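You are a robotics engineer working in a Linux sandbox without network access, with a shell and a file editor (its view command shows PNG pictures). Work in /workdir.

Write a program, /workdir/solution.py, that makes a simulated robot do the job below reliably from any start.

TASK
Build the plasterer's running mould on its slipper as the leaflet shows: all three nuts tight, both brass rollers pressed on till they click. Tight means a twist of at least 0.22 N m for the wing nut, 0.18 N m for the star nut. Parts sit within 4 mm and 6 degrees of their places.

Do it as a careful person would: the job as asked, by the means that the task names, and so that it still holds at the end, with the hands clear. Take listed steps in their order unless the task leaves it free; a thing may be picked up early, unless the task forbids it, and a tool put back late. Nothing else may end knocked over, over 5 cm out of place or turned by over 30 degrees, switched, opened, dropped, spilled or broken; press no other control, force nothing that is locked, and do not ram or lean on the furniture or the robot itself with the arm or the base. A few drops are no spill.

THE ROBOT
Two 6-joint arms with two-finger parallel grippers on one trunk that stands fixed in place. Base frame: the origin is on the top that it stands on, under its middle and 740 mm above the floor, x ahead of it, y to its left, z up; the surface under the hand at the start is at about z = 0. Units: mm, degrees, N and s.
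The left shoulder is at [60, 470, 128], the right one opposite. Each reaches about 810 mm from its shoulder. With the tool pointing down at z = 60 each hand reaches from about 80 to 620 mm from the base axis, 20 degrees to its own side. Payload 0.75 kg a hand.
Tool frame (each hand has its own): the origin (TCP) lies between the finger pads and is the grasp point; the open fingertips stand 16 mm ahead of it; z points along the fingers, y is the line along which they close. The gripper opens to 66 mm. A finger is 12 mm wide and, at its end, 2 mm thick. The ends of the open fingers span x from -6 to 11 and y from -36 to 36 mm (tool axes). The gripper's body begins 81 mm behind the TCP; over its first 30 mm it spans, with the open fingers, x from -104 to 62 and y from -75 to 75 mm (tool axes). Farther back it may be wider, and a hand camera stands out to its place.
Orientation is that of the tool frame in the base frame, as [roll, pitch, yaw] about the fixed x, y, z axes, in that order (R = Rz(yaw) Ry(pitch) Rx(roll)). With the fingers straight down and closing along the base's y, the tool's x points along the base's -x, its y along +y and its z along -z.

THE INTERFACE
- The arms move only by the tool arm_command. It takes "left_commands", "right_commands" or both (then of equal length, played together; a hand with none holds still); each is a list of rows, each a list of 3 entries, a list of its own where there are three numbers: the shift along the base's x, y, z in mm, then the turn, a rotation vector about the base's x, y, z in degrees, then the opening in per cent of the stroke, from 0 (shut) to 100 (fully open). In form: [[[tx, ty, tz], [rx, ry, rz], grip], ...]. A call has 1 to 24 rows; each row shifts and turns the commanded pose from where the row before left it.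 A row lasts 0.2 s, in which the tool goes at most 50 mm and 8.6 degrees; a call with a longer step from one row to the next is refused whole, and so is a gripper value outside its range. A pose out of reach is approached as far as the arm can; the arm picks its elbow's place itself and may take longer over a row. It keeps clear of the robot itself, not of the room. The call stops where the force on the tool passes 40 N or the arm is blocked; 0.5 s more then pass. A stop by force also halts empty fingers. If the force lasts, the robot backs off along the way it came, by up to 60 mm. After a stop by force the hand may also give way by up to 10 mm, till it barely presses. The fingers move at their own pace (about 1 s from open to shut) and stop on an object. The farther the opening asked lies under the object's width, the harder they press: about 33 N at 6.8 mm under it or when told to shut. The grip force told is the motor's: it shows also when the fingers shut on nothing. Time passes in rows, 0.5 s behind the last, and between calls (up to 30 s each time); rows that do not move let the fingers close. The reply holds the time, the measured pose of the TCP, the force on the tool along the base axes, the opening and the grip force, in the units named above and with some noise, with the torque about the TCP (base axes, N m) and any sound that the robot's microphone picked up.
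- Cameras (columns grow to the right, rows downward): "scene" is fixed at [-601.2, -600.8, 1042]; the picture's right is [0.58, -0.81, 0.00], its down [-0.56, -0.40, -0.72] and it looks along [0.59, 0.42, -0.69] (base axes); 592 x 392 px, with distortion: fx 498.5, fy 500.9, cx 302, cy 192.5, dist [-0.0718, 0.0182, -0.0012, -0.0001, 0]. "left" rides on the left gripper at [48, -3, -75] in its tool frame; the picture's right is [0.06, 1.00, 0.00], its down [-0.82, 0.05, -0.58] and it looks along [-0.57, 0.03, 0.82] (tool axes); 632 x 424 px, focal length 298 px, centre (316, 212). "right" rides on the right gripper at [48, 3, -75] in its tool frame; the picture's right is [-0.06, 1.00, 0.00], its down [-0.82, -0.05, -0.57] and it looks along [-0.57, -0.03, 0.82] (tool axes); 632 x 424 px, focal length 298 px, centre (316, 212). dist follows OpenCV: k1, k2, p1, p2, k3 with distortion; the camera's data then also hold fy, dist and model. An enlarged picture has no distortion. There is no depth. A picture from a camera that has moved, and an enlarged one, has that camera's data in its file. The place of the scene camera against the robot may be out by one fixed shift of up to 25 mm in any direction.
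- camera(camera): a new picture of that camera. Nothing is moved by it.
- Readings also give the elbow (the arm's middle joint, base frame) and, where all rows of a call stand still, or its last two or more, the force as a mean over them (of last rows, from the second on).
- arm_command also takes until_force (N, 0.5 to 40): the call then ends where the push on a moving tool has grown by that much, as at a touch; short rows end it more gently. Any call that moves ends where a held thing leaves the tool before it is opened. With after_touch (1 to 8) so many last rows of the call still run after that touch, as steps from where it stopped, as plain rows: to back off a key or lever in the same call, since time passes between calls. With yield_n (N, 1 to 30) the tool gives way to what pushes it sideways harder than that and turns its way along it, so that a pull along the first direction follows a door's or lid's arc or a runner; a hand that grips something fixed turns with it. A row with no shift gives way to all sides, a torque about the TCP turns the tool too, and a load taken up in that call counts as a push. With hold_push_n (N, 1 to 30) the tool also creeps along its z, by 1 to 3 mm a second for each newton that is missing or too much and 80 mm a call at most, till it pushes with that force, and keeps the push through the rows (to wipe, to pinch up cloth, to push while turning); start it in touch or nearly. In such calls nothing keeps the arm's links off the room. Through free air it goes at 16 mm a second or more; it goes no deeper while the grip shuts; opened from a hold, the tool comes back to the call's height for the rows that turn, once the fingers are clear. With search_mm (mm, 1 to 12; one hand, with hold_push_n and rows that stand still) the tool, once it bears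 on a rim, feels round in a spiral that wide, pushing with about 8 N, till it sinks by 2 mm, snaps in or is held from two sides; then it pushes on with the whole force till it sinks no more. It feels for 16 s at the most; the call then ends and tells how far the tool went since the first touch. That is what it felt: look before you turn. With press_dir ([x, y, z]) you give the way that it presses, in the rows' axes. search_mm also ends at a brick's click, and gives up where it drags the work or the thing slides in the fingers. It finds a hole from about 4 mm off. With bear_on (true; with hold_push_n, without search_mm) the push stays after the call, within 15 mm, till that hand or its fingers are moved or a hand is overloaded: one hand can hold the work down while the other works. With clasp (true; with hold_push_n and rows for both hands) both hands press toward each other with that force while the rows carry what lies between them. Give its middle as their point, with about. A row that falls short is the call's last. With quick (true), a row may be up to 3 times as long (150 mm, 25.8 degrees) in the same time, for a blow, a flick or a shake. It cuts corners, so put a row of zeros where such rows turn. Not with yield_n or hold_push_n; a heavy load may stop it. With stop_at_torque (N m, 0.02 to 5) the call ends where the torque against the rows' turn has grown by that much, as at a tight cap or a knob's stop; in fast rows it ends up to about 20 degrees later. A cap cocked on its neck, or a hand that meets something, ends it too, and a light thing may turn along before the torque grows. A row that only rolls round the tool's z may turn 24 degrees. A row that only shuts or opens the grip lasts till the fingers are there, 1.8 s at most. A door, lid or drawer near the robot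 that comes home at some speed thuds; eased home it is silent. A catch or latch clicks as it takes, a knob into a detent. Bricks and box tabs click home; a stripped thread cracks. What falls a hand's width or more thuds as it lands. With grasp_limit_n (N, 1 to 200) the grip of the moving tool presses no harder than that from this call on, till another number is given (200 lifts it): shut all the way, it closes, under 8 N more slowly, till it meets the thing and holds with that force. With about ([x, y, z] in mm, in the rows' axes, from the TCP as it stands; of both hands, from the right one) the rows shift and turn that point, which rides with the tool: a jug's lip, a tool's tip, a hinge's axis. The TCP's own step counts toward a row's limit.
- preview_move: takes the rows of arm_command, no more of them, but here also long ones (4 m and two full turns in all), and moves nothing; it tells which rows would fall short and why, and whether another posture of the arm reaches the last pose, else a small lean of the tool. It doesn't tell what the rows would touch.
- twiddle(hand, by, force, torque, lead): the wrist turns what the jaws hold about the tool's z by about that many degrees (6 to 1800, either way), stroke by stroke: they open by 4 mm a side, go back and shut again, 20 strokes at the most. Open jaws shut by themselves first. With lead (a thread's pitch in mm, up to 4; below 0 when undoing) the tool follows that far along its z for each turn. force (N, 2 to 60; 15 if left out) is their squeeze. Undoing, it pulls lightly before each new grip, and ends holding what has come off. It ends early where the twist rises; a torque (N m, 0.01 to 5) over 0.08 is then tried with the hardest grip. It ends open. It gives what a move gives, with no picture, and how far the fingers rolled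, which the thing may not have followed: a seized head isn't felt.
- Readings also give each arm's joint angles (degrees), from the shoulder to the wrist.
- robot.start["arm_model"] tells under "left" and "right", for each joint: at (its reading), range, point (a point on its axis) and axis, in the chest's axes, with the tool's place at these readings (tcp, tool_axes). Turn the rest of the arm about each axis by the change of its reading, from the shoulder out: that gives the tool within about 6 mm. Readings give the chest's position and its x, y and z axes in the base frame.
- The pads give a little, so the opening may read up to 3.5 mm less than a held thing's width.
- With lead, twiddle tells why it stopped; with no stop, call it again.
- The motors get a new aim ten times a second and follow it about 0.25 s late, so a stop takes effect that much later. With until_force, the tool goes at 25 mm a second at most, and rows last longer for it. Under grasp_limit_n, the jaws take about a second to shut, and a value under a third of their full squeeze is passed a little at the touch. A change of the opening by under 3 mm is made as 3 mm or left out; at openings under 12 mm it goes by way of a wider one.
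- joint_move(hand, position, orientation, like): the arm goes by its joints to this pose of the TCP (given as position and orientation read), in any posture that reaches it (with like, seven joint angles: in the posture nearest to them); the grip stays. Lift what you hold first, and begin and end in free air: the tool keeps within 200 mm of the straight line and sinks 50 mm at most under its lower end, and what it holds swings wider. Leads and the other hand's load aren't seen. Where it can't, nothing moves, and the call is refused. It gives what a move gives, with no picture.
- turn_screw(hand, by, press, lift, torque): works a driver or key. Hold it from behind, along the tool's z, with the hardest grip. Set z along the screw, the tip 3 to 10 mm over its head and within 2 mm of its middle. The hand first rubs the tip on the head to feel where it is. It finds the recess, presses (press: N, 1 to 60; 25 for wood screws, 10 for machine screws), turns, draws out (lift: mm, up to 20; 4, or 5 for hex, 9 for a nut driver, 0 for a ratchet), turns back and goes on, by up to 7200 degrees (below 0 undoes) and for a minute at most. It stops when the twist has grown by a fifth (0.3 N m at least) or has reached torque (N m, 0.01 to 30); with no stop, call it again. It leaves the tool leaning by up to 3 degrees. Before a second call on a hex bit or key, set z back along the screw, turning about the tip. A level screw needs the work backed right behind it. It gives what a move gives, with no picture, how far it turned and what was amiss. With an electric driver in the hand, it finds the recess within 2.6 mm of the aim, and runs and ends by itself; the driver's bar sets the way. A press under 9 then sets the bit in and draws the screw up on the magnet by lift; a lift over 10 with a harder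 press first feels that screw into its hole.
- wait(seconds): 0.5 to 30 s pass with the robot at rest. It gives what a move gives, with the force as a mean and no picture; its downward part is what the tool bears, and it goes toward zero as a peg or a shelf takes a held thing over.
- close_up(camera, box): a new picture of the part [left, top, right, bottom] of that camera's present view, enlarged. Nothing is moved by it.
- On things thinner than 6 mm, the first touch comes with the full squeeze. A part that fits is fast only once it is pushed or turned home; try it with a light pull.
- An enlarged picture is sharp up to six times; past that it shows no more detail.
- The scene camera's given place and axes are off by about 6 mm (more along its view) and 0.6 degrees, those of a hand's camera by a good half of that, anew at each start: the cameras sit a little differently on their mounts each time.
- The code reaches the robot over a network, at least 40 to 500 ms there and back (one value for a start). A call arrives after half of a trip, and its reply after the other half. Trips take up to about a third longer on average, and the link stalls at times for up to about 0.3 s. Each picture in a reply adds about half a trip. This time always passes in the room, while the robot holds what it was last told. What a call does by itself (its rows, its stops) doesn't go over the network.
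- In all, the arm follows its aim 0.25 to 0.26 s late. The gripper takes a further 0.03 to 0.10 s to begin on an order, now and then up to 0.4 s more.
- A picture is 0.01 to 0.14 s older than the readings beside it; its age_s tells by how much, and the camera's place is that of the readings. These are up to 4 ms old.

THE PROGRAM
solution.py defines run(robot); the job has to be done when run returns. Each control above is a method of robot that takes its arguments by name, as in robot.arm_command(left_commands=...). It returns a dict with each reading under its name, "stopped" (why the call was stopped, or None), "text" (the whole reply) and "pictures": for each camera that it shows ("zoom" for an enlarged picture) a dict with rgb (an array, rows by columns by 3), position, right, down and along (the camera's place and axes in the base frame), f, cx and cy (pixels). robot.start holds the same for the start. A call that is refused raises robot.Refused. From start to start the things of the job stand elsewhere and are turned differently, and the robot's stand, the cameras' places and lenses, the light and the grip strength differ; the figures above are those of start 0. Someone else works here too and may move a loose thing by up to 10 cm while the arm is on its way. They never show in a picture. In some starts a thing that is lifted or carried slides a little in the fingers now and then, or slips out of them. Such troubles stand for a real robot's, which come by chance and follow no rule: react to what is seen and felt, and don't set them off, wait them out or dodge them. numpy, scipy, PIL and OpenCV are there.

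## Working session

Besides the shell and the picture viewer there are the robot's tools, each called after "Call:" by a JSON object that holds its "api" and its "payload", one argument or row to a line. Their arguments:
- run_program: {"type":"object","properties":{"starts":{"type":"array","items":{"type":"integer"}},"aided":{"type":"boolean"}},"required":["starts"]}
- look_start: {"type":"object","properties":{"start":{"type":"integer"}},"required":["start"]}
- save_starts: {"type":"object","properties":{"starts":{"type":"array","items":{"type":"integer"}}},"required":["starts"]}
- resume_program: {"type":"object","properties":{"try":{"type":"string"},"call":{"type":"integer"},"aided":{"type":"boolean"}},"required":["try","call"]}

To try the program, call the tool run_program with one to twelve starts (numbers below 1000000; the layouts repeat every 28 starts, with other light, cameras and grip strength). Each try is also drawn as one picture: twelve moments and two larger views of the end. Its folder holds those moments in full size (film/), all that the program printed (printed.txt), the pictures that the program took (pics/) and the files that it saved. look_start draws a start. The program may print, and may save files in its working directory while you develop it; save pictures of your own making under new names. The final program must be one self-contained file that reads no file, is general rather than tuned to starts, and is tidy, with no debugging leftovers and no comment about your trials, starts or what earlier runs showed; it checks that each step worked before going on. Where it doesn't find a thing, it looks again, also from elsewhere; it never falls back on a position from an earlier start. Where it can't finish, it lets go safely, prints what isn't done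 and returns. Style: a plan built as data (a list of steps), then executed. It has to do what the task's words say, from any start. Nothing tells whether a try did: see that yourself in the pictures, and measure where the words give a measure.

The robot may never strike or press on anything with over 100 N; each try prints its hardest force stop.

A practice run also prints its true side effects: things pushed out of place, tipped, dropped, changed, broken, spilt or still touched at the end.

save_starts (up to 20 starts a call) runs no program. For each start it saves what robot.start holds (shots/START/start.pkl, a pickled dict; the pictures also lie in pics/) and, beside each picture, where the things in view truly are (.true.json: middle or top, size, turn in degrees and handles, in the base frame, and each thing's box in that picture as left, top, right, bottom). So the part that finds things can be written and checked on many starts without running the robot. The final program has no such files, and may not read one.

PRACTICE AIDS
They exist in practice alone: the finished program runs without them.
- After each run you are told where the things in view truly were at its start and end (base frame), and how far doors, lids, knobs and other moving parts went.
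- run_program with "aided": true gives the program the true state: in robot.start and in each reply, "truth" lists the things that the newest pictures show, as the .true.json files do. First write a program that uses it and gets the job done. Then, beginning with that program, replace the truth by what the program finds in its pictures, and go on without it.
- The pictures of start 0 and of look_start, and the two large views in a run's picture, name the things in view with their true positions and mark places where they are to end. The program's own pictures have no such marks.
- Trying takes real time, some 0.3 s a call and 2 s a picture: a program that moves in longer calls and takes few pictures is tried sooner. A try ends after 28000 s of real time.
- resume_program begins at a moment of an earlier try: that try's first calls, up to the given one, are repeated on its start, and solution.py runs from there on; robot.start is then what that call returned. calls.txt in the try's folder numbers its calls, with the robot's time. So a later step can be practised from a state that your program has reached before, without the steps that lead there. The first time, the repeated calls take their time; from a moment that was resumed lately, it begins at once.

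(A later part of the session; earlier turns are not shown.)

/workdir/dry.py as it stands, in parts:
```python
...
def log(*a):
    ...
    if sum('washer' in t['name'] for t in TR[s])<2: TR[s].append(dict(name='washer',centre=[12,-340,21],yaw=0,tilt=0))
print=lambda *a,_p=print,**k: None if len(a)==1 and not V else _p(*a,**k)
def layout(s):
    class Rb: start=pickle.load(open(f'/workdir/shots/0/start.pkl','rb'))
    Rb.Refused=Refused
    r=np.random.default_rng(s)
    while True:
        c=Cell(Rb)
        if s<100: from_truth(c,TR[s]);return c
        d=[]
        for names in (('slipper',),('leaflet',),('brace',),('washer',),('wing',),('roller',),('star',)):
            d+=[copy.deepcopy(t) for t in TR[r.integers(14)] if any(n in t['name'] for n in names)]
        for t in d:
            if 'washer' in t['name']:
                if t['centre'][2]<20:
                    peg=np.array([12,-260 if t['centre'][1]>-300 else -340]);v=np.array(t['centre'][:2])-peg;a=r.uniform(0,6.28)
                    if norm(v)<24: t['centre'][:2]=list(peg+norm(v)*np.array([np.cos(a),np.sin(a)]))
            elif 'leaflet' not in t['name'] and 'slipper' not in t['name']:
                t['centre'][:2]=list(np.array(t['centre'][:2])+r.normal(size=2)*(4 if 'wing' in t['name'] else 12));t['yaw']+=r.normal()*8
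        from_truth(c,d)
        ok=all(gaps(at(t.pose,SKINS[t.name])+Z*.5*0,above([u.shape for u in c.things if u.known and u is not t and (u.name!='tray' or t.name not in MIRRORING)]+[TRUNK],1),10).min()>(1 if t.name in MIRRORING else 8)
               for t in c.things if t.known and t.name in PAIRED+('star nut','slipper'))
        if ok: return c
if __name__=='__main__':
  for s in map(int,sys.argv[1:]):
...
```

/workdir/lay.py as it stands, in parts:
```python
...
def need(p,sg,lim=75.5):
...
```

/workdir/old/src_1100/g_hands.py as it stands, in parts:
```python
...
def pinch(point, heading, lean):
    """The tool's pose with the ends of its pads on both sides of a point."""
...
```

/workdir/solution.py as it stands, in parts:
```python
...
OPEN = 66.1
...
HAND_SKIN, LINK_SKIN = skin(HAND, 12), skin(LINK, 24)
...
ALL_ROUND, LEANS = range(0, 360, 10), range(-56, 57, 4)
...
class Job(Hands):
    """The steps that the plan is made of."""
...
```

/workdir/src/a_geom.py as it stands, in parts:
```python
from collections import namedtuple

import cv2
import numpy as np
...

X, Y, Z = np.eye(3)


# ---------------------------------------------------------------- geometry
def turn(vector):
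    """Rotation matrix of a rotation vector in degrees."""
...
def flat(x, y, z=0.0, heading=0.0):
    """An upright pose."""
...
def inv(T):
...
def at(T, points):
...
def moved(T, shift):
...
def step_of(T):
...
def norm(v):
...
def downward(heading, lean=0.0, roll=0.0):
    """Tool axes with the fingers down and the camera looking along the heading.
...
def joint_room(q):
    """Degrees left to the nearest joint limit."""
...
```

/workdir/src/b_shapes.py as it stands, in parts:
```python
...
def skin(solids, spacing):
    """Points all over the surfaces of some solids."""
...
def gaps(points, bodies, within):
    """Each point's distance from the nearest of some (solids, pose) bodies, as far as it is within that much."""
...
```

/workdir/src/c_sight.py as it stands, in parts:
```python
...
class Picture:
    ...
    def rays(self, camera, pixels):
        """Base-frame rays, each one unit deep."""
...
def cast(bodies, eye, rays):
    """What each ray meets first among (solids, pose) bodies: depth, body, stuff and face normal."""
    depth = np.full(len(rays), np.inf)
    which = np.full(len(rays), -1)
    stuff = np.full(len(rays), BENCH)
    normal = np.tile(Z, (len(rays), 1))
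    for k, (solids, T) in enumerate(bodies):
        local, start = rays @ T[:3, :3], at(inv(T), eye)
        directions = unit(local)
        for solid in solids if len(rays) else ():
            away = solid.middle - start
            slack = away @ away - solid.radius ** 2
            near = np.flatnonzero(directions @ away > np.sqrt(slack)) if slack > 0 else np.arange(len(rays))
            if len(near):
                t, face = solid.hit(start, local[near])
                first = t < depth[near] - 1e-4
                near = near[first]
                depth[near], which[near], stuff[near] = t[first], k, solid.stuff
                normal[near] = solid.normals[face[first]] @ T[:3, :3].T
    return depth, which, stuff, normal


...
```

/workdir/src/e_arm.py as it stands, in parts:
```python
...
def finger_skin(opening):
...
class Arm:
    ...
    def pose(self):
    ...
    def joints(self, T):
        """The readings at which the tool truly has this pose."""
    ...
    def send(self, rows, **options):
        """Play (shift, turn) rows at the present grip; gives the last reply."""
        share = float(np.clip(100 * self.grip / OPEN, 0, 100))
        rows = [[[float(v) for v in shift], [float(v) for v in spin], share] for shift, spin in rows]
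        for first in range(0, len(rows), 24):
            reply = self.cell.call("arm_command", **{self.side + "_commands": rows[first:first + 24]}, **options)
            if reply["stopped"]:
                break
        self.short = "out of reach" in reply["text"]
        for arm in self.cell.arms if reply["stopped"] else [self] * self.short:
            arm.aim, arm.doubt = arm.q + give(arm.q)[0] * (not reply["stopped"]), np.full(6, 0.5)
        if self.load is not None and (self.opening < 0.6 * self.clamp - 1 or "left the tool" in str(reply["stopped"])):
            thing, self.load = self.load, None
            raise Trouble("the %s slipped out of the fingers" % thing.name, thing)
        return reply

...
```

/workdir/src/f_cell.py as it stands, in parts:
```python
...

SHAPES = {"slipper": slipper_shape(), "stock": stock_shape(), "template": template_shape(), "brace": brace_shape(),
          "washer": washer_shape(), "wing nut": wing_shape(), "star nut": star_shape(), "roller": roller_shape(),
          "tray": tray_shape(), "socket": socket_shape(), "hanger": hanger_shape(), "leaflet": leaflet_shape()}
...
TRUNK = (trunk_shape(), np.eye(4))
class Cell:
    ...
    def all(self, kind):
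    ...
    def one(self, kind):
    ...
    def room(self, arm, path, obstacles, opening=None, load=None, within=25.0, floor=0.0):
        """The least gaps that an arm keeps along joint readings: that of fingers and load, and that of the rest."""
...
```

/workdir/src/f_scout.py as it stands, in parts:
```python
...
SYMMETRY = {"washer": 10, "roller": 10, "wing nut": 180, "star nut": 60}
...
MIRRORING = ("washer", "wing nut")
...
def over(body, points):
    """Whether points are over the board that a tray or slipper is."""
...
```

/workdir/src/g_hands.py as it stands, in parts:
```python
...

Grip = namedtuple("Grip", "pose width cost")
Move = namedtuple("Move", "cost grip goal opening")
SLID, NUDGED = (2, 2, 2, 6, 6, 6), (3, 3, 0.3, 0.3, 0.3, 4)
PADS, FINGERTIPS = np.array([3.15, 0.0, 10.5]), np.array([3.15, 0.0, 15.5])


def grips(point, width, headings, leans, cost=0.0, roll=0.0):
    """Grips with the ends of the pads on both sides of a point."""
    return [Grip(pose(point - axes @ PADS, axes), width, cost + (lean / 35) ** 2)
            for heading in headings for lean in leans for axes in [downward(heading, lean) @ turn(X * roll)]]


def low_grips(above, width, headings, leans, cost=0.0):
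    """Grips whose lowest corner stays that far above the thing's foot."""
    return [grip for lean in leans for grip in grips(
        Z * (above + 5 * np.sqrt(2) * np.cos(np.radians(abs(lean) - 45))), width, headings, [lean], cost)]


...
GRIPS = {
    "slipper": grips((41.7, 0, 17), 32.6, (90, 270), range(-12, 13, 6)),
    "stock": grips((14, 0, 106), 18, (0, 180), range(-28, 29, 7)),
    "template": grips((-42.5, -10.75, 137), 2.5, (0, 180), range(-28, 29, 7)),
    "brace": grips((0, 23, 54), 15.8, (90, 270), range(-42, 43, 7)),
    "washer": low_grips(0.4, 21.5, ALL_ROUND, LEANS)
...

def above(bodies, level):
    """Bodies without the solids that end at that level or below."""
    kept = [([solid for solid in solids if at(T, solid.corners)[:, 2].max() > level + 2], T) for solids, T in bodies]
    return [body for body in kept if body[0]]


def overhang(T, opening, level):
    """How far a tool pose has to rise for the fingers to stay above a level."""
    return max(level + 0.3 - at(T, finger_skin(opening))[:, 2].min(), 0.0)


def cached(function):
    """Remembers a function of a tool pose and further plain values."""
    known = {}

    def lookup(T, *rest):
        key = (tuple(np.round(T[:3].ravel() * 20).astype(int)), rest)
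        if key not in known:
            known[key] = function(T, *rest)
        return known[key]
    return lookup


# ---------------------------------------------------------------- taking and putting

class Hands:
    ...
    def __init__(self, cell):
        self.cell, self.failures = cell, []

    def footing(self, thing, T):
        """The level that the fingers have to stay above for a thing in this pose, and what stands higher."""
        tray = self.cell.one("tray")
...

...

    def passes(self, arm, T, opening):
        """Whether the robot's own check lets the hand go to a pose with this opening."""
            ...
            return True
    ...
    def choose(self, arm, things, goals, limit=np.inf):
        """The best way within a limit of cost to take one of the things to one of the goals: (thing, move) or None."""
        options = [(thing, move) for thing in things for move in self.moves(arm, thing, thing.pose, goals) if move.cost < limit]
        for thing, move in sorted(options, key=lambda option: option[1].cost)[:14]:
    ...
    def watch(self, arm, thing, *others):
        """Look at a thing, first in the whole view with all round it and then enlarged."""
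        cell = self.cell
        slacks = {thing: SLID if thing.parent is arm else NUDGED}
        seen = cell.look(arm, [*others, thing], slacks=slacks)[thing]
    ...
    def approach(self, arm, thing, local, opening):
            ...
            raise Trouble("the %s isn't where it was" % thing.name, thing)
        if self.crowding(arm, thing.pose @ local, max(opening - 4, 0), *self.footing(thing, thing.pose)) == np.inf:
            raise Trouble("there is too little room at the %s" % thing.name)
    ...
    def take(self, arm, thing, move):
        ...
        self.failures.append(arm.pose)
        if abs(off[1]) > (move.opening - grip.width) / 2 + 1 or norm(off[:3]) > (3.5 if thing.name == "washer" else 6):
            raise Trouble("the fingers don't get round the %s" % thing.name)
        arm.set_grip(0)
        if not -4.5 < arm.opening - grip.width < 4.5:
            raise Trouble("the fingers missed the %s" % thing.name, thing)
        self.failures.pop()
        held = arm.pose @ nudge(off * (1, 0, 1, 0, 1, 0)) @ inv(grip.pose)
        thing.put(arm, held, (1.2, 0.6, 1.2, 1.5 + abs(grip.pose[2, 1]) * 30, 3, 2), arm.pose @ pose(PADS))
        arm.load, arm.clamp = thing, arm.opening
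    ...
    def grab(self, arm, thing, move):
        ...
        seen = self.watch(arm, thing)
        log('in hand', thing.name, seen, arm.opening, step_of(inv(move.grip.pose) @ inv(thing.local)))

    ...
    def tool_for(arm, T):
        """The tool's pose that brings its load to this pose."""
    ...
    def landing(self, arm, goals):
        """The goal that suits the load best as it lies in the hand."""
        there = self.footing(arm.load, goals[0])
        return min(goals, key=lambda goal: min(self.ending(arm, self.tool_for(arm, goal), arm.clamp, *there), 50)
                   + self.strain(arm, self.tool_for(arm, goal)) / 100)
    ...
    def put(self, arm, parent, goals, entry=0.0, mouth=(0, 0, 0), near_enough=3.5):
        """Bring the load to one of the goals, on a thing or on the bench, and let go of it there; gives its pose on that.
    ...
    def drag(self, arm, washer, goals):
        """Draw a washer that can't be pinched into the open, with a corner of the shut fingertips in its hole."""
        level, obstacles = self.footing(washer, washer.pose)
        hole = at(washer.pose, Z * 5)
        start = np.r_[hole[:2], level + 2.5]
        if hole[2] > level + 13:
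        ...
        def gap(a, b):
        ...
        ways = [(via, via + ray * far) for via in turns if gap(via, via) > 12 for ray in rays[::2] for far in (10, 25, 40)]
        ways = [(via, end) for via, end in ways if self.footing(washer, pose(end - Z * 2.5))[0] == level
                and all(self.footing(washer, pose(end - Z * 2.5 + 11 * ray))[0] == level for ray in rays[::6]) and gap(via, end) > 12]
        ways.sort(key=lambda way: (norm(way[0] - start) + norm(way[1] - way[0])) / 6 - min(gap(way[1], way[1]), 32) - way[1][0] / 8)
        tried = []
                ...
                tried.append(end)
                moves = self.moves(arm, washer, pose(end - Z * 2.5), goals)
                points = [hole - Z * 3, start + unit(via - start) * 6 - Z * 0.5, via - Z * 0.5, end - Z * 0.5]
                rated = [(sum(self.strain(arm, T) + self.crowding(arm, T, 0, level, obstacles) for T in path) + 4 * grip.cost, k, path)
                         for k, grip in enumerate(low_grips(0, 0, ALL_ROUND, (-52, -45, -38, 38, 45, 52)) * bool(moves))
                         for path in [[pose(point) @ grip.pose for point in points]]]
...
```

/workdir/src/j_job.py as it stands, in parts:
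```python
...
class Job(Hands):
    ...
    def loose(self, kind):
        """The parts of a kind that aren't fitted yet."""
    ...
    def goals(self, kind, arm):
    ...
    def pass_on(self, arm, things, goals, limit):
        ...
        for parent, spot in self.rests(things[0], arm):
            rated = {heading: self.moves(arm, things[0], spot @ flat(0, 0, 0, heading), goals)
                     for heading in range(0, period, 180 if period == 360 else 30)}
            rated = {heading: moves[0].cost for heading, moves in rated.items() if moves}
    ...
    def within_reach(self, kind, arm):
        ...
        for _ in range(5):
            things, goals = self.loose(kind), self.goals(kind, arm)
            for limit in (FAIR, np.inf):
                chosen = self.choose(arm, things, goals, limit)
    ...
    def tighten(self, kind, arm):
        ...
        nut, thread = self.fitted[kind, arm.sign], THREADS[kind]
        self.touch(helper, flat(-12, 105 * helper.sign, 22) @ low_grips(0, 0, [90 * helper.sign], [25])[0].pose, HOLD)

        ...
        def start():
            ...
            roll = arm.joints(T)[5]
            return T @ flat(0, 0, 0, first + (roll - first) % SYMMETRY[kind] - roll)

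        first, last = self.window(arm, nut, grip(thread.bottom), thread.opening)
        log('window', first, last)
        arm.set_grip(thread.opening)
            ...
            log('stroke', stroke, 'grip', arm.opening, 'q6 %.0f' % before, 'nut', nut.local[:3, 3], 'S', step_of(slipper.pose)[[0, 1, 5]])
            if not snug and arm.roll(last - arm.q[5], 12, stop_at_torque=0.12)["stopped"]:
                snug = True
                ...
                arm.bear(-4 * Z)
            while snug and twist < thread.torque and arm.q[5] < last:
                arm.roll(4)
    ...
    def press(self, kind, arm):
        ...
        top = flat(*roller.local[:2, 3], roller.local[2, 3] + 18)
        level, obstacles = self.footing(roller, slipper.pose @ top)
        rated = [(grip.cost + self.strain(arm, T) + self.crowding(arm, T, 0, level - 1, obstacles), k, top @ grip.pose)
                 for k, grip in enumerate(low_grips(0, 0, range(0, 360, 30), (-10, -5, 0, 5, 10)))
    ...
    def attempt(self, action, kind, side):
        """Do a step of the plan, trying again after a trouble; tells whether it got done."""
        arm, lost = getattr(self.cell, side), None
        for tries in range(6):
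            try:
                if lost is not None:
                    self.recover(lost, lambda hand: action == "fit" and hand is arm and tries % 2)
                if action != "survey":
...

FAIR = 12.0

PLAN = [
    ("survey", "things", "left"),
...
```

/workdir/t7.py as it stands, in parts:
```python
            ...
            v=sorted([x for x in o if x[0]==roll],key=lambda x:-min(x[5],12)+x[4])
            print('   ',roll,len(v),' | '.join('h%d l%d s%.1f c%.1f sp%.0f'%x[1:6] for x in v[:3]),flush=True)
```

```bash
cd /workdir && python3 - <<'P'
s=open('src/g_hands.py').read()
a=s.index('def cached(');b=s.index('# ---------------------------------------------------------------- taking')
s=s[:a]+'''def remembered(method):
    """Has a method of an arm, a tool pose and further values keep its answers till the hands' memo is cleared."""
    def lookup(self, arm, T, *rest):
        key = (method, arm, np.round(T * 20).astype(int).tobytes(), rest)
        if key not in self.memo:
            self.memo[key] = method(self, arm, T, *rest)
        return self.memo[key]
    return lookup


'''+s[b:]
s=s.replace("self.cell, self.failures = cell, []","self.cell, self.failures, self.memo = cell, [], {}")
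a=s.index('    def footing(');b=s.index('    def passes(')
s=s[:a]+'''    def footing(self, T):
        """The level that the fingers have to stay above for a thing in this pose."""
        tray = self.cell.one("tray")
        return tray.solids[0].high[2] if over(tray, T[:3, 3]) else round(T[2, 3], 1)

    def obstacles(self, thing, level):
        """All but a thing itself that stands higher than a level."""
        if (thing, level) not in self.memo:
            bodies = [body.shape for body in self.cell.things if body.known and body is not thing] + [TRUNK]
            kept = [([solid for solid in solids if at(T, solid.corners)[:, 2].max() > level + 2], T) for solids, T in bodies]
            self.memo[thing, level] = [body for body in kept if body[0]]
        return self.memo[thing, level]

    @remembered
    def strain(self, arm, T):
        """How ill a tool pose suits an arm; infinite where it is out of reach. Poses like those that failed count as ill."""
        q = arm.joints(T)
        if joint_room(q) < 1.0 or joint_room(arm.joints(moved(T, Z * 30))) < 0.3:
            return np.inf
        failed = sum(3 * np.exp(-(norm(step_of(inv(F) @ T)) / 18) ** 2) for F in self.failures)
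        return failed + 1.0 / joint_room(q) + 0.3 * (q[3] / 60) ** 2 + (max(50 - q[2], 0) / 30) ** 2 + 0.2 * (q[5] / 170) ** 2

    @remembered
    def crowding(self, arm, T, opening, thing, level):
        """How narrow it is for the hand to go straight down to a pose at a thing; infinite if it can't."""
        obstacles, spare = self.obstacles(thing, level), arm.spare(arm.joints(T), opening)
        if spare < -4 or overhang(T, opening, level) > 0.6 or at(T, HAND_SKIN)[:, 2].min() < level + 9:
            return np.inf
        if gaps(at(T, finger_skin(opening)), obstacles, 1).min() < 0.7:
            return np.inf
        path = [arm.joints(moved(T, Z * rise)) for rise in (0, 6, 15, 30)]
        fingers, rest = self.cell.room(arm, path, obstacles, opening, within=16, floor=-16)
        return 3 / fingers + 12 / rest + (max(14 - spare, 0) / 6) ** 2 if fingers > 0.7 and rest > 4 else np.inf

    def ending(self, arm, T, width, thing, level):
        """How ill it suits to let go of a thing at this tool pose, or as much higher as the fingers need."""
        cost = self.strain(arm, T)
        rise = overhang(T, width + 8, level) if cost < np.inf else np.inf
        return np.inf if rise > 6 else cost + rise / 4 + self.crowding(arm, moved(T, Z * rise), width + 8, thing, level)

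    def moves(self, arm, thing, start, goals, bound=np.inf):
        """The ways for an arm to take a thing from a pose to one of the goals at less than a cost, the best first."""
        here, there = self.footing(start), self.footing(goals[0])
        rated = sorted((grip.cost + self.strain(arm, start @ grip.pose), k) for k, grip in enumerate(GRIPS[thing.name]))
        found = []
        for cost, k in rated:
            if cost + 2.1 >= bound:
                break
            grip, best = GRIPS[thing.name][k], (np.inf, OPEN)
            for slack in (5, 9, 14):
                opening = min(grip.width + slack, OPEN)
                crowding = self.crowding(arm, start @ grip.pose, opening, thing, here)
                if crowding == np.inf:
                    break
                best = min(best, (cost + 5 / slack + crowding, opening))
            if best[0] + 0.9 < bound:
                more, n = min((self.ending(arm, goal @ grip.pose, grip.width, thing, there), n) for n, goal in enumerate(goals))
                if best[0] + more < bound:
                    found.append(Move(best[0] + more, grip, goals[n], best[1]))
                    tight = min(arm.spare(arm.joints(T @ grip.pose), best[1]) for T in (start, goals[n])) < 14
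                    bound = min(bound, found[-1].cost + 3 * tight)
        return sorted(found, key=lambda move: move.cost)

'''+s[b:]
a=s.index('def above(');b=s.index('def overhang')
s=s[:a]+s[b:]
s=s.replace("for move in self.moves(arm, thing, thing.pose, goals) if move.cost < limit]","for move in self.moves(arm, thing, thing.pose, goals, limit)]")
s=s.replace('''        cell = self.cell
        slacks = {thing: SLID''','''        cell, self.memo = self.cell, {}
        slacks = {thing: SLID''')
s=s.replace("max(opening - 4, 0), *self.footing(thing, thing.pose))","max(opening - 4, 0), thing, self.footing(thing.pose))")
s=s.replace('''        there = self.footing(arm.load, goals[0])
        return min(goals, key=lambda goal: min(self.ending(arm, self.tool_for(arm, goal), arm.clamp, *there), 50)''','''        level = self.footing(goals[0])
        return min(goals, key=lambda goal: min(self.ending(arm, self.tool_for(arm, goal), arm.clamp, arm.load, level), 50)''')
s=s.replace('''        level, obstacles = self.footing(washer, washer.pose)
        hole = at(washer.pose, Z * 5)
''','''        level, hole = self.footing(washer.pose), at(washer.pose, Z * 5)
        obstacles = self.obstacles(washer, level)
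''')
s=s.replace('''self.footing(washer, pose(end - Z * 2.5))[0] == level
                and all(self.footing(washer, pose(end - Z * 2.5 + 11 * ray))[0] == level for ray in rays[::6]) and gap(via, end) > 12]''','''gap(via, end) > 12
                and all(self.footing(pose(end - Z * 2.5 + 11 * ray)) == level for ray in rays[::6]) and self.footing(pose(end * (1, 1, 0))) == level]''').replace(" and self.footing(pose(end * (1, 1, 0))) == level]","]").replace("self.footing(pose(end - Z * 2.5 + 11 * ray))","self.footing(pose(end * (1, 1, 0) + 11 * ray))")
s=s.replace("self.crowding(arm, T, 0, level, obstacles)","self.crowding(arm, T, 0, washer, level)")
s=s.replace("moves = self.moves(arm, washer, pose(end - Z * 2.5), goals)","moves = self.moves(arm, washer, pose(end - Z * 2.5), goals, FAIR)")
s=s.replace("PADS, FINGERTIPS =","FAIR = 10.0\nPADS, FINGERTIPS =")
open('src/g_hands.py','w').write(s)
s=open('src/j_job.py').read()
s=s.replace('''        level, obstacles = self.footing(roller, slipper.pose @ top)
''','').replace("self.crowding(arm, T, 0, level - 1, obstacles)","self.crowding(arm, T, 0, roller, 22)").replace("FAIR = 12.0\n\n","")
s=s.replace("arm, lost = getattr(self.cell, side), None\n        for tries in range(6):\n            try:\n","arm, lost = getattr(self.cell, side), None\n        for tries in range(6):\n            self.memo = {}\n            try:\n")
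s=s.replace("things, goals = self.loose(kind), self.goals(kind, arm)\n","things, goals, self.memo = self.loose(kind), self.goals(kind, arm), {}\n")
s=s.replace("spot @ flat(0, 0, 0, heading), goals)\n","spot @ flat(0, 0, 0, heading), goals, FAIR)\n")
open('src/j_job.py','w').write(s)
s=open('dry.py').read()
s=s.replace("above([u.shape for u in c.things if u.known and u is not t and (u.name!='tray' or t.name not in MIRRORING)]+[TRUNK],1)","[u.shape for u in c.things if u.known and u is not t and (u.name!='tray' or t.name not in MIRRORING)]+[TRUNK]")
open('dry.py','w').write(s)
P
for s in 4 9; do (V=1 timeout 200 python3 -u -X faulthandler -c "
import faulthandler,sys;faulthandler.dump_traceback_later(190);sys.argv=['dry.py','$s'];exec(open('dry.py').read())" > p$s.txt 2>&1 &) ; done; sleep 2; while pgrep -f dry.py >/dev/null; do sleep 2; done; for s in 4 9; do grep -v "lower\|aligned\|   off\|q6\|seated\|in hand" p$s.txt | tail -12 | cut -c1-460; done
```

```text
TROUBLE the left hand can't get at the star nut
fit star nut (left): the left hand can't get at the star nut
TROUBLE the left hand can't get at the star nut
fit star nut (left): the left hand can't get at the star nut
TROUBLE the left hand can't get at the star nut
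fit star nut (left): the left hand can't get at the star nut
TROUBLE the left hand can't get at the star nut
fit star nut (left): the left hand can't get at the star nut
TROUBLE the left hand can't get at the star nut
fit star nut (left): the left hand can't get at the star nut
TROUBLE the left hand can't get at the star nut
4 147s [r brac>198,72,22 2.9] stoc 2.5 brac 2.5 brac 2.6 wash 3.9 [DRAG 28,-341>33,-336>45,-314 11 3.7] [r wash>250,-3,146 3.8] wash 2.6 wing 3.5 w192 [r wing>250,-3,146 3.7] wing 2.7 w188 temp 3.0 !!the left hand can't get at the star nut !!the left hand can't get at the star nut !!the left hand can't get at the star nut !!the left hand can't get at the star nut !!the left hand can't get at the star nut !!the left hand can't get at the star nut FAILED ('f
TROUBLE the left hand can't get at the wing nut
fit wing nut (left): the left hand can't get at the wing nut
TROUBLE the left hand can't get at the wing nut
fit wing nut (left): the left hand can't get at the wing nut
TROUBLE the left hand can't get at the wing nut
fit wing nut (left): the left hand can't get at the wing nut
TROUBLE the left hand can't get at the wing nut
fit wing nut (left): the left hand can't get at the wing nut
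TROUBLE the left hand can't get at the wing nut
fit wing nut (left): the left hand can't get at the wing nut
TROUBLE the left hand can't get at the wing nut
9 175s [r brac>197,72,22 3.0] stoc 2.5 brac 2.5 brac 2.6 wash 3.4 [r wash>249,-3,146 6.4] wash 2.6 wing 3.2 w192 !!the left hand can't get at the wing nut !!the left hand can't get at the wing nut !!the left hand can't get at the wing nut !!the left hand can't get at the wing nut !!the left hand can't get at the wing nut !!the left hand can't get at the wing nut FAILED ('fit', 'wing nut', 'left')
```

```bash
cd /workdir && cat > t19.py <<'E'
__name__='x';exec(open('dry.py').read().replace("if __name__=='__main__':","if 0:").replace("print=lambda","xx=lambda")) if 0 else None
E
cat > t19.py <<'E'
import sys
exec(open('dry.py').read().replace("if __name__=='__main__':","if 0:").replace("print=lambda","xx=lambda"))
OUT=[]
def cands(J,A,t,point,width,heads,leans,rolls):
    out=[];lv=J.footing(t.pose)
    for roll in rolls:
        for g,(h,l) in zip(grips(np.array(point,float),width,heads,leans,0,roll),[(h,l) for h in heads for l in leans]):
            T=t.pose@g.pose
            st=J.strain(A,T)
            if st<np.inf:
                cr=J.crowding(A,T,width+6,t,lv)
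                out.append((roll,h,l,st,cr,A.spare(A.joints(T),width+6)))
    return out
if __name__=='__main__':
  for s in range(14):
    c=layout(s);J=Job(c);J.slipper.local=flat(208,-5)
    for t in c.all('brace')+c.all('washer'): t.placed=False
    for t in c.all('star nut')+c.all('wing nut'):
        A=c.left if t.name=='star nut' else c.right
        m=J.moves(A,t,t.pose,[flat(280,260*A.sign,0,a) for a in ALL_ROUND])
        print(s,t.name,step_of(t.pose)[[0,1,5]],len(m),m and '%.1f sp %.1f'%(m[0].cost,A.spare(A.joints(t.pose@m[0].grip.pose),m[0].opening)),[step_of(r.pose)[:2].round().tolist() for r in c.all('roller')] if t.name=='star nut' else '')
E
python3 t19.py
```

```text
0 star nut [ 31. 327.   0.] 0 [] [[69.0, 199.0], [32.0, 148.0]]
0 wing nut [  68. -249.   31.] 2 3.1 sp 28.2 
0 wing nut [  77. -338.  -19.] 30 3.4 sp 12.7 
1 star nut [ 67. 316. -29.] 0 [] [[43.0, 166.0], [-36.0, 197.0]]
1 wing nut [  63. -256.    9.] 1 3.4 sp 57.5 
1 wing nut [  80. -323.   -6.] 19 4.4 sp 26.0 
2 star nut [ -5. 228.  27.] 2 4.6 sp 51.4 [[136.0, 157.0], [-2.0, 285.0]]
2 wing nut [  81. -267.   29.] 2 2.9 sp 28.3 
2 wing nut [  67. -329.   -8.] 1 4.6 sp 17.6 
3 star nut [ 37. 264.  35.] 2 4.7 sp 45.8 [[173.0, 240.0], [120.0, 224.0]]
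3 wing nut [  68. -263.   11.] 1 3.3 sp 50.2 
3 wing nut [  65. -340.   -4.] 9 5.8 sp 8.6 
4 star nut [167. 393. -11.] 20 7.2 sp 5.2 [[115.0, 202.0], [53.0, 220.0]]
4 wing nut [  70. -267.   13.] 2 3.4 sp 12.2 
4 wing nut [  83. -328.  -11.] 2 3.7 sp 21.0 
5 star nut [ 12. 298. -25.] 1 12.9 sp -1.9 [[101.0, 123.0], [99.0, 267.0]]
5 wing nut [  80. -251.   15.] 2 3.1 sp 35.7 
5 wing nut [  61. -337.  -24.] 26 4.2 sp 11.1 
6 star nut [ 68. 345. -18.] 0 [] [[22.0, 157.0], [76.0, 143.0]]
6 wing nut [  82. -248.   22.] 3 3.0 sp 27.9 
6 wing nut [  58. -325.  -28.] 1 3.7 sp 21.0 
7 star nut [ 41. 281.  18.] 0 [] [[121.0, 198.0], [-13.0, 189.0]]
7 wing nut [  59. -261.   27.] 3 3.3 sp 20.3 
7 wing nut [  72. -341.  -11.] 20 4.9 sp 9.2 
8 star nut [-37. 208.  -2.] 0 [] [[-18.0, 130.0], [142.0, 264.0]]
8 wing nut [  59. -254.   14.] 1 3.4 sp 60.0 
8 wing nut [  75. -326.  -25.] 2 3.2 sp 22.1 
9 star nut [  5. 329.  14.] 0 [] [[31.0, 179.0], [127.0, 255.0]]
9 wing nut [  82. -261.    5.] 1 3.1 sp 52.9 
9 wing nut [  65. -330.   16.] 11 11.2 sp 1.1 
10 star nut [113. 250.  12.] 0 [] [[113.0, 199.0], [155.0, 153.0]]
10 wing nut [  53. -270.   24.] 1 3.5 sp 14.3 
10 wing nut [  76. -333.  -12.] 2 3.9 sp 16.9 
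11 star nut [ 27. 252. -29.] 1 3.7 sp 45.9 [[75.0, 92.0], [87.0, 237.0]]
11 wing nut [  77. -247.   20.] 1 3.1 sp 14.8 
11 wing nut [  64. -331.   -7.] 1 4.7 sp 15.7 
12 star nut [ 51. 312. -15.] 0 [] [[115.0, 124.0], [12.0, 208.0]]
12 wing nut [  75. -263.   29.] 2 2.9 sp 26.0 
12 wing nut [  62. -334.   -6.] 9 4.9 sp 12.7 
13 star nut [ 76. 209. -34.] 1 6.5 sp 70.8 [[7.0, 129.0], [-14.0, 219.0]]
13 wing nut [  51. -260.    1.] 1 3.4 sp 49.5 
13 wing nut [  66. -346.  -26.] 18 7.5 sp 3.4 
```

```bash
cd /workdir && cat > t20.py <<'E'
exec(open('t19.py').read().replace("if __name__=='__main__':\n  for s","if 0:\n  for s"))
def show(o):
    for roll in sorted(set(x[0] for x in o)):
        v=sorted([x for x in o if x[0]==roll and x[4]<np.inf],key=lambda x:-min(x[5],14)+x[3])
        print('   ',roll,len(v),' | '.join('h%d l%d s%.1f c%.1f sp%.0f'%x[1:6] for x in v[:4]),flush=True)
for s,kind,k in ((4,'star nut',0),(9,'wing nut',1),(13,'wing nut',1),(3,'wing nut',1),(6,'star nut',0),(9,'star nut',0)):
    c=layout(s);J=Job(c);J.slipper.local=flat(208,-5)
    for t in c.all('brace')+c.all('washer')+c.all('stock')+c.all('template'): t.placed=False
    t=c.all(kind)[k];print(s,kind,step_of(t.pose))
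    if kind=='star nut': show(cands(J,c.left,t,(0,0,22.5),30,range(0,360,10),range(-56,57,7),(-24,-12,0,12,24)))
    else:
        show(cands(J,c.right,t,(0,0,9),15,range(0,360,10),range(-56,57,7),(-20,-10,0,10,20)))
        print('  tips');show(cands(J,c.right,t,(0,0,16),41,[h+o for h in (0,180) for o in (-20,-10,0,10,20)],range(-56,57,7),(-10,0,10)))
        print('  one wing');show(cands(J,c.right,t,(0,15,16),6,[h+o for h in (90,270) for o in range(-60,61,10)],range(-56,57,7),(-20,0,20)))
E
python3 t20.py
```

```text
4 star nut [167. 393.   0.   0.   0. -11.]
    -24 48 h150 l-14 s0.2 c1.4 sp15 | h140 l-14 s0.2 c1.9 sp13 | h160 l-21 s0.2 c1.5 sp13 | h160 l-28 s0.3 c1.5 sp12
    -12 24 h20 l49 s0.0 c2.5 sp7 | h20 l42 s0.0 c3.5 sp6 | h30 l49 s0.0 c3.6 sp5 | h30 l42 s0.0 c3.8 sp4
    0 21 h10 l49 s0.0 c2.6 sp7 | h20 l35 s0.1 c4.7 sp5 | h20 l49 s0.0 c3.7 sp5 | h20 l42 s0.0 c3.7 sp5
    12 42 h190 l-56 s0.5 c2.6 sp9 | h0 l28 s0.1 c2.8 sp8 | h0 l21 s0.1 c3.0 sp8 | h320 l7 s0.1 c2.7 sp8
    24 50 h330 l14 s0.1 c2.3 sp17 | h340 l21 s0.1 c1.4 sp13 | h340 l28 s0.1 c1.6 sp12 | h320 l7 s0.1 c1.3 sp12
9 wing nut [  65. -330.    8.    0.    0.   16.]
    -20 5 h120 l0 s0.7 c1.2 sp11 | h110 l0 s0.3 c1.3 sp10 | h100 l0 s0.2 c1.8 sp8 | h90 l0 s0.1 c5.6 sp2
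    -10 62 h30 l42 s0.1 c1.3 sp17 | h30 l35 s0.1 c1.0 sp15 | h40 l42 s0.1 c1.2 sp18 | h40 l35 s0.1 c1.0 sp19
    0 56 h10 l42 s0.1 c1.3 sp14 | h20 l42 s0.1 c2.0 sp17 | h20 l35 s0.1 c1.2 sp16 | h30 l42 s0.1 c1.5 sp18
    10 31 h0 l42 s0.1 c1.4 sp16 | h0 l35 s0.1 c1.3 sp15 | h10 l35 s0.1 c2.2 sp17 | h20 l42 s0.1 c3.5 sp18
    20 4 h270 l0 s0.2 c2.5 sp9 | h300 l0 s0.4 c2.1 sp8 | h280 l0 s0.2 c2.2 sp7 | h290 l0 s0.3 c2.3 sp7
  tips
    -10 29 h200 l-49 s0.3 c1.7 sp9 | h200 l-42 s0.3 c1.6 sp9 | h200 l-35 s0.4 c1.6 sp9 | h190 l-49 s0.3 c2.6 sp7
    0 28 h20 l49 s0.1 c2.9 sp8 | h20 l42 s0.1 c2.3 sp8 | h20 l35 s0.1 c2.3 sp7 | h200 l-49 s0.5 c2.2 sp8
    10 20 h20 l42 s0.1 c1.8 sp9 | h20 l35 s0.2 c1.7 sp9 | h20 l28 s0.5 c1.7 sp9 | h10 l42 s0.1 c3.0 sp7
  one wing
    -20 68 h40 l42 s0.1 c1.1 sp34 | h30 l42 s0.1 c1.1 sp27 | h40 l35 s0.1 c1.0 sp31 | h30 l35 s0.1 c1.0 sp23
    0 17 h30 l49 s0.1 c2.1 sp35 | h30 l42 s0.2 c1.2 sp35 | h30 l35 s0.2 c1.0 sp35 | h40 l49 s0.3 c1.3 sp35
    20 44 h330 l42 s0.1 c1.0 sp25 | h330 l35 s0.1 c1.0 sp28 | h330 l28 s0.1 c1.0 sp30 | h320 l28 s0.1 c0.9 sp19
13 wing nut [  66. -346.    8.    0.    0.  -26.]
    -20 1 h160 l0 s0.3 c12.1 sp-4
    -10 32 h100 l21 s0.2 c2.9 sp6 | h100 l28 s0.2 c3.1 sp6 | h100 l35 s0.2 c3.4 sp5 | h100 l42 s0.2 c3.5 sp5
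    0 23 h90 l42 s0.6 c3.9 sp4 | h80 l28 s0.3 c4.7 sp3 | h80 l35 s0.2 c4.9 sp3 | h80 l42 s0.2 c4.9 sp3
    10 13 h70 l42 s0.2 c5.2 sp3 | h70 l35 s0.4 c5.3 sp2 | h60 l42 s0.1 c6.0 sp2 | h60 l35 s0.1 c6.1 sp2
    20 0 
  tips
    -10 0 
    0 0 
    10 0 
  one wing
    -20 64 h80 l42 s0.1 c0.9 sp19 | h80 l35 s0.1 c0.9 sp17 | h90 l42 s0.1 c0.9 sp19 | h90 l35 s0.1 c0.9 sp20
    0 76 h50 l49 s0.1 c0.9 sp18 | h60 l49 s0.1 c0.9 sp19 | h50 l42 s0.1 c0.9 sp17 | h60 l42 s0.1 c0.9 sp19
    20 42 h30 l42 s0.1 c0.9 sp20 | h30 l35 s0.1 c0.9 sp20 | h40 l42 s0.1 c0.9 sp19 | h40 l35 s0.1 c0.9 sp19
3 wing nut [  65. -340.    8.    0.    0.   -4.]
    -20 3 h140 l0 s0.5 c5.5 sp2 | h130 l0 s0.2 c6.2 sp1 | h120 l0 s0.2 c6.2 sp1
    -10 47 h80 l21 s0.3 c1.0 sp12 | h80 l28 s0.4 c1.1 sp12 | h80 l35 s0.4 c1.2 sp11 | h80 l42 s0.4 c1.3 sp11
    0 32 h60 l28 s0.4 c1.6 sp9 | h60 l35 s0.3 c1.7 sp9 | h60 l42 s0.2 c2.0 sp9 | h240 l-35 s0.8 c1.7 sp9
    10 22 h50 l42 s0.3 c3.4 sp9 | h40 l42 s0.1 c3.1 sp8 | h40 l35 s0.2 c2.4 sp8 | h40 l28 s0.4 c2.2 sp8
    20 3 h320 l0 s0.3 c9.4 sp-2 | h300 l0 s0.2 c9.5 sp-2 | h310 l0 s0.2 c10.0 sp-3
  tips
    -10 0 
    0 0 
    10 0 
  one wing
    -20 63 h60 l42 s0.1 c1.0 sp26 | h60 l35 s0.1 c1.0 sp24 | h50 l42 s0.1 c1.0 sp20 | h60 l28 s0.1 c0.9 sp18
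    0 41 h30 l49 s0.1 c1.0 sp25 | h30 l42 s0.1 c1.0 sp23 | h40 l49 s0.1 c1.1 sp26 | h30 l35 s0.1 c0.9 sp21
    20 37 h30 l42 s0.2 c2.3 sp26 | h290 l0 s0.2 c1.2 sp16 | h330 l7 s0.2 c0.9 sp16 | h300 l0 s0.2 c0.9 sp16
6 star nut [ 68. 345.   0.   0.   0. -18.]
    -24 2 h0 l28 s0.4 c10.4 sp-3 | h70 l-7 s0.3 c11.1 sp-4
    -12 4 h110 l-21 s0.7 c3.3 sp10 | h340 l28 s0.7 c9.2 sp-1 | h350 l35 s0.1 c11.3 sp-3 | h350 l28 s0.2 c10.6 sp-3
    0 2 h330 l21 s0.2 c9.4 sp-2 | h150 l-28 s0.4 c10.2 sp-3
    12 6 h290 l14 s0.3 c3.0 sp11 | h290 l21 s0.6 c3.2 sp10 | h280 l7 s0.3 c5.6 sp2 | h320 l21 s0.1 c8.6 sp-1
    24 7 h250 l7 s0.4 c7.6 sp-1 | h180 l-35 s0.3 c10.1 sp-3 | h180 l-28 s0.7 c10.4 sp-3 | h200 l-21 s0.3 c11.0 sp-4
9 star nut [  5. 329.   0.   0.   0.  14.]
    -24 2 h340 l42 s0.6 c2.0 sp17 | h20 l21 s0.4 c8.6 sp-2
    -12 5 h330 l42 s0.4 c1.0 sp14 | h120 l-42 s1.1 c3.1 sp5 | h120 l-35 s0.6 c5.3 sp2 | h350 l28 s0.9 c10.6 sp-3
    0 9 h130 l-56 s0.4 c0.9 sp15 | h130 l-49 s0.5 c0.9 sp13 | h310 l42 s0.7 c1.0 sp13 | h140 l-56 s0.4 c1.8 sp9
    12 11 h150 l-56 s0.4 c1.2 sp14 | h150 l-49 s0.4 c0.9 sp14 | h140 l-56 s0.5 c0.9 sp19 | h290 l49 s0.5 c2.4 sp18
    24 13 h160 l-49 s0.4 c0.9 sp17 | h280 l42 s0.3 c1.5 sp10 | h170 l-35 s0.9 c1.2 sp11 | h170 l-42 s0.4 c1.6 sp9
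```

```bash
cd /workdir && python3 - <<'P'
s=open('src/g_hands.py').read()
s=s.replace('Grip = namedtuple("Grip", "pose width cost")','Grip = namedtuple("Grip", "cost pose held width")')
a=s.index('def grips(');b=s.index('def overhang')
s=s[:a]+'''def pinch(point, heading, lean, roll=0.0):
    """The tool's pose with the ends of its pads on both sides of a point."""
    axes = downward(heading, lean) @ turn(X * roll)
    return pose(point - axes @ PADS, axes)


def cornered(height, lean):
    """Where the pads have to be for the lowest corner of the fingertips to be at this height."""
    return Z * (height + 5 * np.sqrt(2) * np.cos(np.radians(abs(lean) - 45)))


def grips(point, width, headings, leans, cost=0.0, skews=(0,), rolls=(0,)):
    """Grips at a point, or with the fingertips' corner at a height. Closing turns the thing by their skew and roll."""
    return [Grip(cost + (lean / 35) ** 2 + abs(skew) / 20 + abs(roll) / 8,
                 pinch(spot, heading + skew, lean, roll), pinch(spot, heading, lean), width)
            for lean in leans for spot in [cornered(point, lean) if np.isscalar(point) else np.array(point, float)]
            for heading in headings for skew in skews for roll in rolls]


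ALL_ROUND, LEANS, STEEP, TILTS = range(0, 360, 10), range(-56, 57, 4), range(-56, 57, 8), (-22, -11, 11, 22)
ACROSS = [90 + side + off for side in (0, 180) for off in range(-30, 31, 10)]
GRIPS = {kind: sorted(ways, key=lambda grip: grip.cost) for kind, ways in {
    "slipper": grips((41.7, 0, 17), 32.6, (90, 270), range(-12, 13, 6)),
    "stock": grips((14, 0, 106), 18, (0, 180), range(-28, 29, 7)),
    "template": grips((-42.5, -10.75, 137), 2.5, (0, 180), range(-28, 29, 7)),
    "brace": grips((0, 23, 54), 15.8, (90, 270), range(-42, 43, 7)),
    "washer": grips(0.4, 21.5, ALL_ROUND, LEANS) + grips((0, 0, 4.5), 21.5, ALL_ROUND, (-52, -46, -40, 40, 46, 52), 0, rolls=(-10, 10)),
    "wing nut": grips(2.0, 15, ACROSS, LEANS) + grips(3.0, 15, ACROSS, STEEP, rolls=TILTS) + grips((0, 0, 16), 41, (0, 180), LEANS, 0.5)
    + [grip for y in (-15.5, 15.5) for grip in grips((0, y, 17), 3.6, (90, 270), STEEP, 1.5, (-40, -20, 0, 20, 40), (-15, 0, 15))],
    "star nut": grips((0, 0, 22.5), 30, range(30, 360, 60), LEANS, 0, (-20, -10, 0, 10, 20))
    + grips((0, 0, 22.5), 31, ALL_ROUND, STEEP, 1.0, rolls=(0,) + TILTS),
    "roller": grips(4.0, 24, ALL_ROUND, LEANS) + grips((0, 0, 12), 24, ALL_ROUND, STEEP, rolls=TILTS),
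}.items()}
FINE_SKINS = {kind: skin(SHAPES[kind], 2.5) for kind in SYMMETRY}


def span(kind, grip):
    """The opening at which the fingers just clear a thing as they come down to a grip."""
    if kind not in FINE_SKINS:
        return grip.width + 1
    x, y, z = (at(inv(grip.pose), np.vstack([FINE_SKINS[kind] - Z * rise for rise in (0, 6, 12)])) - FINGERTIPS).T
    return 2 * (np.abs(y) + 0.1 * z)[(z < 1) & (np.abs(x) < 5.5 - 0.28 * z)].max(initial=grip.width / 2)


'''+s[b:]
a=s.index('        rated = sorted((grip.cost + self.strain(arm, start');b=s.index('    def passes(')
s=s[:a]+'''        found = []
        for grip in GRIPS[thing.name]:
            if grip.cost + 2.2 >= bound:
                break
            T, best = start @ grip.pose, (np.inf, OPEN)
            cost = grip.cost + self.strain(arm, T)
            for slack in (4, 8, 13) if cost + 2.1 < bound else ():
                opening = min(span(thing.name, grip) + slack, OPEN)
                crowding = self.crowding(arm, T, opening, thing, here)
                if crowding == np.inf:
                    break
                best = min(best, (cost + 4 / slack + crowding, opening))
            if best[0] + 0.9 < bound:
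                more, goal = min(((self.ending(arm, goal @ grip.held, grip.width, thing, there), goal) for goal in goals), key=first)
                if best[0] + more < bound:
                    found.append(Move(best[0] + more, grip, best[1]))
                    tight = min(arm.spare(arm.joints(U), best[1]) for U in (T, goal @ grip.held)) < 14
                    bound = min(bound, found[-1].cost + 3 * tight)
        return sorted(found, key=first)

'''+s[b:]
s=s.replace('"cost grip goal opening"','"cost grip opening"')
s=s.replace("sorted(ways, key=lambda grip: grip.cost)","sorted(ways, key=first)")
s=s.replace("(move.opening - grip.width) / 2 + 1","(move.opening - span(thing.name, grip)) / 2 + 1")
s=s.replace("if not -4.5 < arm.opening - grip.width < 4.5:","if not max(grip.width - 4.5, 0.3 * grip.width) < arm.opening < grip.width + 4.5:")
s=s.replace('''@ inv(grip.pose)
        thing.put(arm, held, (1.2, 0.6, 1.2, 1.5 + abs(grip.pose[2, 1]) * 30, 3, 2), arm.pose @ pose(PADS))''','''@ inv(grip.held)
        turned = np.abs(step_of(inv(grip.held) @ grip.pose)) * (0, 0, 0, 0.5, 0.5, 0.5)
        thing.put(arm, held, turned + (1.2, 0.6, 1.2, 1.5, 3, 2), arm.pose @ pose(PADS))''')
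s=s.replace("step_of(inv(move.grip.pose) @ inv(thing.local))","step_of(inv(move.grip.held) @ inv(thing.local))")
s=s.replace("low_grips(0, 0, ALL_ROUND, (-52, -45, -38, 38, 45, 52))","grips(0, 0, ALL_ROUND, (-52, -45, -38, 38, 45, 52))")
open('src/g_hands.py','w').write(s)
s=open('src/j_job.py').read()
s=s.replace("low_grips(0, 0, [90 * helper.sign], [25])[0].pose","pinch(cornered(0, 25), 90 * helper.sign, 25)").replace("low_grips(","grips(")
s=s.replace("first, last = self.window","least, most = self.window").replace("log('window', first, last)","log('window', least, most)").replace("first + (roll - first) %","least + (roll - least) %").replace("arm.roll(last - arm.q[5]","arm.roll(most - arm.q[5]").replace("arm.q[5] < last:","arm.q[5] < most:")
open('src/j_job.py','w').write(s)
s=open('src/a_geom.py').read()
s=s.replace("from collections import namedtuple\n","from collections import namedtuple\nfrom operator import itemgetter\n").replace("X, Y, Z = np.eye(3)\n","X, Y, Z = np.eye(3)\nfirst = itemgetter(0)\n")
open('src/a_geom.py','w').write(s)
s=open('src/e_arm.py').read()
s=s.replace("for first in range(0, len(rows), 24):","for done in range(0, len(rows), 24):").replace("rows[first:first + 24]","rows[done:done + 24]")
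open('src/e_arm.py','w').write(s)
s=open('src/c_sight.py').read()
s=s.replace("first = t < depth[near] - 1e-4","nearer = t < depth[near] - 1e-4").replace("near[first]","near[nearer]").replace("t[first]","t[nearer]").replace("face[first]","face[nearer]")
open('src/c_sight.py','w').write(s)
P
grep -n "first" src/*.py | grep -v "key=first" | cut -c1-140
(timeout 570 python3 -u dry.py 9 13 11 1 3 5 7 > o0.txt 2>&1 &) ; timeout 570 python3 -u dry.py 4 6 8 10 12 0 2 > o1.txt 2>&1; while pgrep -f dry.py >/dev/null; do sleep 2; done; cat o0.txt o1.txt | cut -c1-500
```

```text
src/a_geom.py:10:first = itemgetter(0)
src/c_sight.py:40:    """What each ray meets first among (solids, pose) bodies: depth, body, stuff and face normal."""
src/f_cell.py:198:        """Tool poses from which a hand's camera sees some points, the best first."""
src/f_scout.py:5:# Mean and scatter of the tints by which stuffs are told apart at first sight, and the stuffs that look alike.
src/f_scout.py:229:        Gives the places, the likeliest first, where a small one may be."""
src/g_hands.py:120:        """The ways for an arm to take a thing from a pose to one of the goals at less than a cost, the best first."""
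src/g_hands.py:159:        """Look at a thing, first in the whole view with all round it and then enlarged."""
src/j_job.py:43:        """Free spots in this arm's reach to put a thing down at, the handiest first: (parent, pose)."""
9 66s [r brac>197,72,22 2.9] stoc 2.5 brac 2.5 brac 2.6 wash 3.3 [r wash>249,-3,146 6.4] wash 2.5 wing 3.0 w192 [r wing>249,-3,146 4.4] wing 2.6 w188 temp 3.0 star 5.9 w332 roll 2.8 press 1.3 [l roll>249,-3,146 3.9] roll 2.6 press 1.3
13 61s nt:leaflet [r brac>197,71,22 2.9] stoc 2.5 brac 2.5 brac 2.6 wash 3.7 [r wash>249,-4,146 4.1] wash 2.5 wing 3.5 w192 [r wing>249,-4,146 5.4] wing 2.6 w188 temp 3.0 star 2.9 w332 roll 4.9 press 1.3 [l roll>249,-4,146 5.2] roll 2.6 press 1.3
11 83s [r brac>198,72,22 2.9] stoc 2.5 brac 2.5 brac 2.6 wash 5.6 [DRAG 12,-276>35,-282>45,-282 11 3.4] [r wash>250,-3,146 3.5] wash 2.5 wing 3.0 w192 [r wing>250,-3,146 3.4] wing 2.6 w188 temp 3.0 star 3.4 w332 roll 2.8 press 1.3 [l roll>250,-3,146 3.6] roll 2.6 press 1.3
1 65s [r brac>197,71,22 2.9] stoc 2.5 brac 2.5 brac 2.6 wash 3.6 [r wash>249,-4,146 3.6] wash 2.5 wing 3.2 w192 [r wing>249,-4,146 3.0] wing 2.6 w188 temp 3.0 star 4.2 w332 roll 3.6 press 1.3 [l roll>249,-4,146 6.2] roll 2.6 press 1.3
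3 90s [r brac>197,71,22 2.9] stoc 2.5 brac 2.5 brac 2.6 wash 3.7 [DRAG 29,-340>35,-316>35,-306 12 4.3] [r wash>250,-4,146 4.3] wash 2.5 wing 3.1 w192 [r wing>250,-4,146 4.7] wing 2.6 w188 temp 3.0 star 3.3 w332 roll 2.7 press 1.3 [l roll>250,-4,146 4.3] roll 2.6 press 1.3
5 88s [r brac>198,72,22 2.9] stoc 2.5 brac 2.5 brac 2.6 wash 3.7 [DRAG 15,-321>25,-311>33,-306 10 4.4] [r wash>250,-3,146 4.4] wash 2.5 wing 3.0 w192 [r wing>250,-3,146 4.1] wing 2.6 w188 temp 3.0 star 4.6 w332 roll 2.8 press 1.3 [l roll>250,-3,146 3.1] roll 2.6 press 1.3
7 87s [r brac>198,71,22 2.9] stoc 2.5 brac 2.5 brac 2.6 wash 6.8 [DRAG 12,-279>16,-283>38,-296 11 3.4] [r wash>250,-4,146 3.5] wash 2.5 wing 3.1 w192 [r wing>250,-4,146 4.1] wing 2.6 w188 temp 3.0 star 3.1 w332 roll 2.7 press 1.3 [l roll>250,-4,146 5.5] roll 2.6 press 1.3
4 91s [r brac>198,72,22 2.9] stoc 2.5 brac 2.4 brac 2.6 wash 3.9 [DRAG 28,-341>33,-336>45,-314 11 3.6] [r wash>250,-3,146 3.7] wash 2.5 wing 3.0 w192 [r wing>250,-3,146 2.7] wing 2.6 w188 temp 3.0 star 6.5 w332 roll 2.7 press 1.3 [l roll>250,-3,146 3.3] roll 2.6 press 1.3
6 62s nt:leaflet [r brac>198,72,22 2.9] stoc 2.5 brac 2.5 brac 2.6 wash 3.7 [r wash>250,-3,146 7.6] wash 2.5 wing 2.9 w192 [r wing>250,-3,146 3.1] wing 2.6 w188 temp 3.0 star 6.8 w332 roll 3.2 press 1.3 [l roll>250,-3,146 4.2] roll 2.6 press 1.3
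8 62s nt:leaflet [r brac>197,72,22 2.9] stoc 2.5 brac 2.5 brac 2.6 wash 4.7 [r wash>250,-3,146 6.4] wash 2.5 wing 3.0 w192 [r wing>250,-3,146 3.1] wing 2.6 w188 temp 3.0 star 6.2 w332 roll 2.7 press 1.3 [l roll>250,-3,146 6.3] roll 2.6 press 1.3
10 61s [r brac>194,63,22 2.9] stoc 2.5 brac 2.5 brac 2.6 wash 3.8 [DRAG 12,-318>21,-308>30,-303 11 3.6] [r wash>249,-9,146 3.7] wash 2.5 wing 3.2 w196 [r wing>249,-9,146 3.2] wing 2.7 !!there is no room to turn the wing nut !!there is no room to turn the wing nut !!there is no room to turn the wing nut !!there is no room to turn the wing nut !!there is no room to turn the wing nut !!there is no room to turn the wing nut FAILED ('tighten', 'wing nut', 'left')
12 66s [r brac>198,68,22 2.9] stoc 2.5 brac 2.5 brac 2.6 wash 4.1 [r wash>250,-7,146 6.4] wash 2.5 wing 2.9 w192 [r wing>250,-7,146 3.6] wing 2.6 w188 temp 3.0 star 3.7 w332 roll 2.9 press 1.3 [l roll>250,-7,146 4.2] roll 2.6 press 1.3
0 80s [r brac>198,72,22 3.1] stoc 2.5 brac 2.5 brac 2.6 wash 6.1 [r wash>250,-3,146 6.6] wash 2.5 wing 3.1 w192 [r wing>250,-3,146 3.3] wing 2.6 w188 temp 3.0 star 4.8 w332 roll 3.0 press 1.3 [l roll>250,-3,146 4.1] roll 2.6 press 1.3
2 62s [r brac>197,68,22 2.9] stoc 2.5 brac 2.4 brac 2.6 wash 7.8 [r wash>250,-7,146 8.6] wash 2.5 wing 2.9 w192 [r wing>250,-7,146 3.2] wing 2.6 w188 temp 3.0 star 4.3 w332 roll 3.2 press 1.3 [l roll>250,-7,146 4.2] roll 2.6 press 1.3
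```

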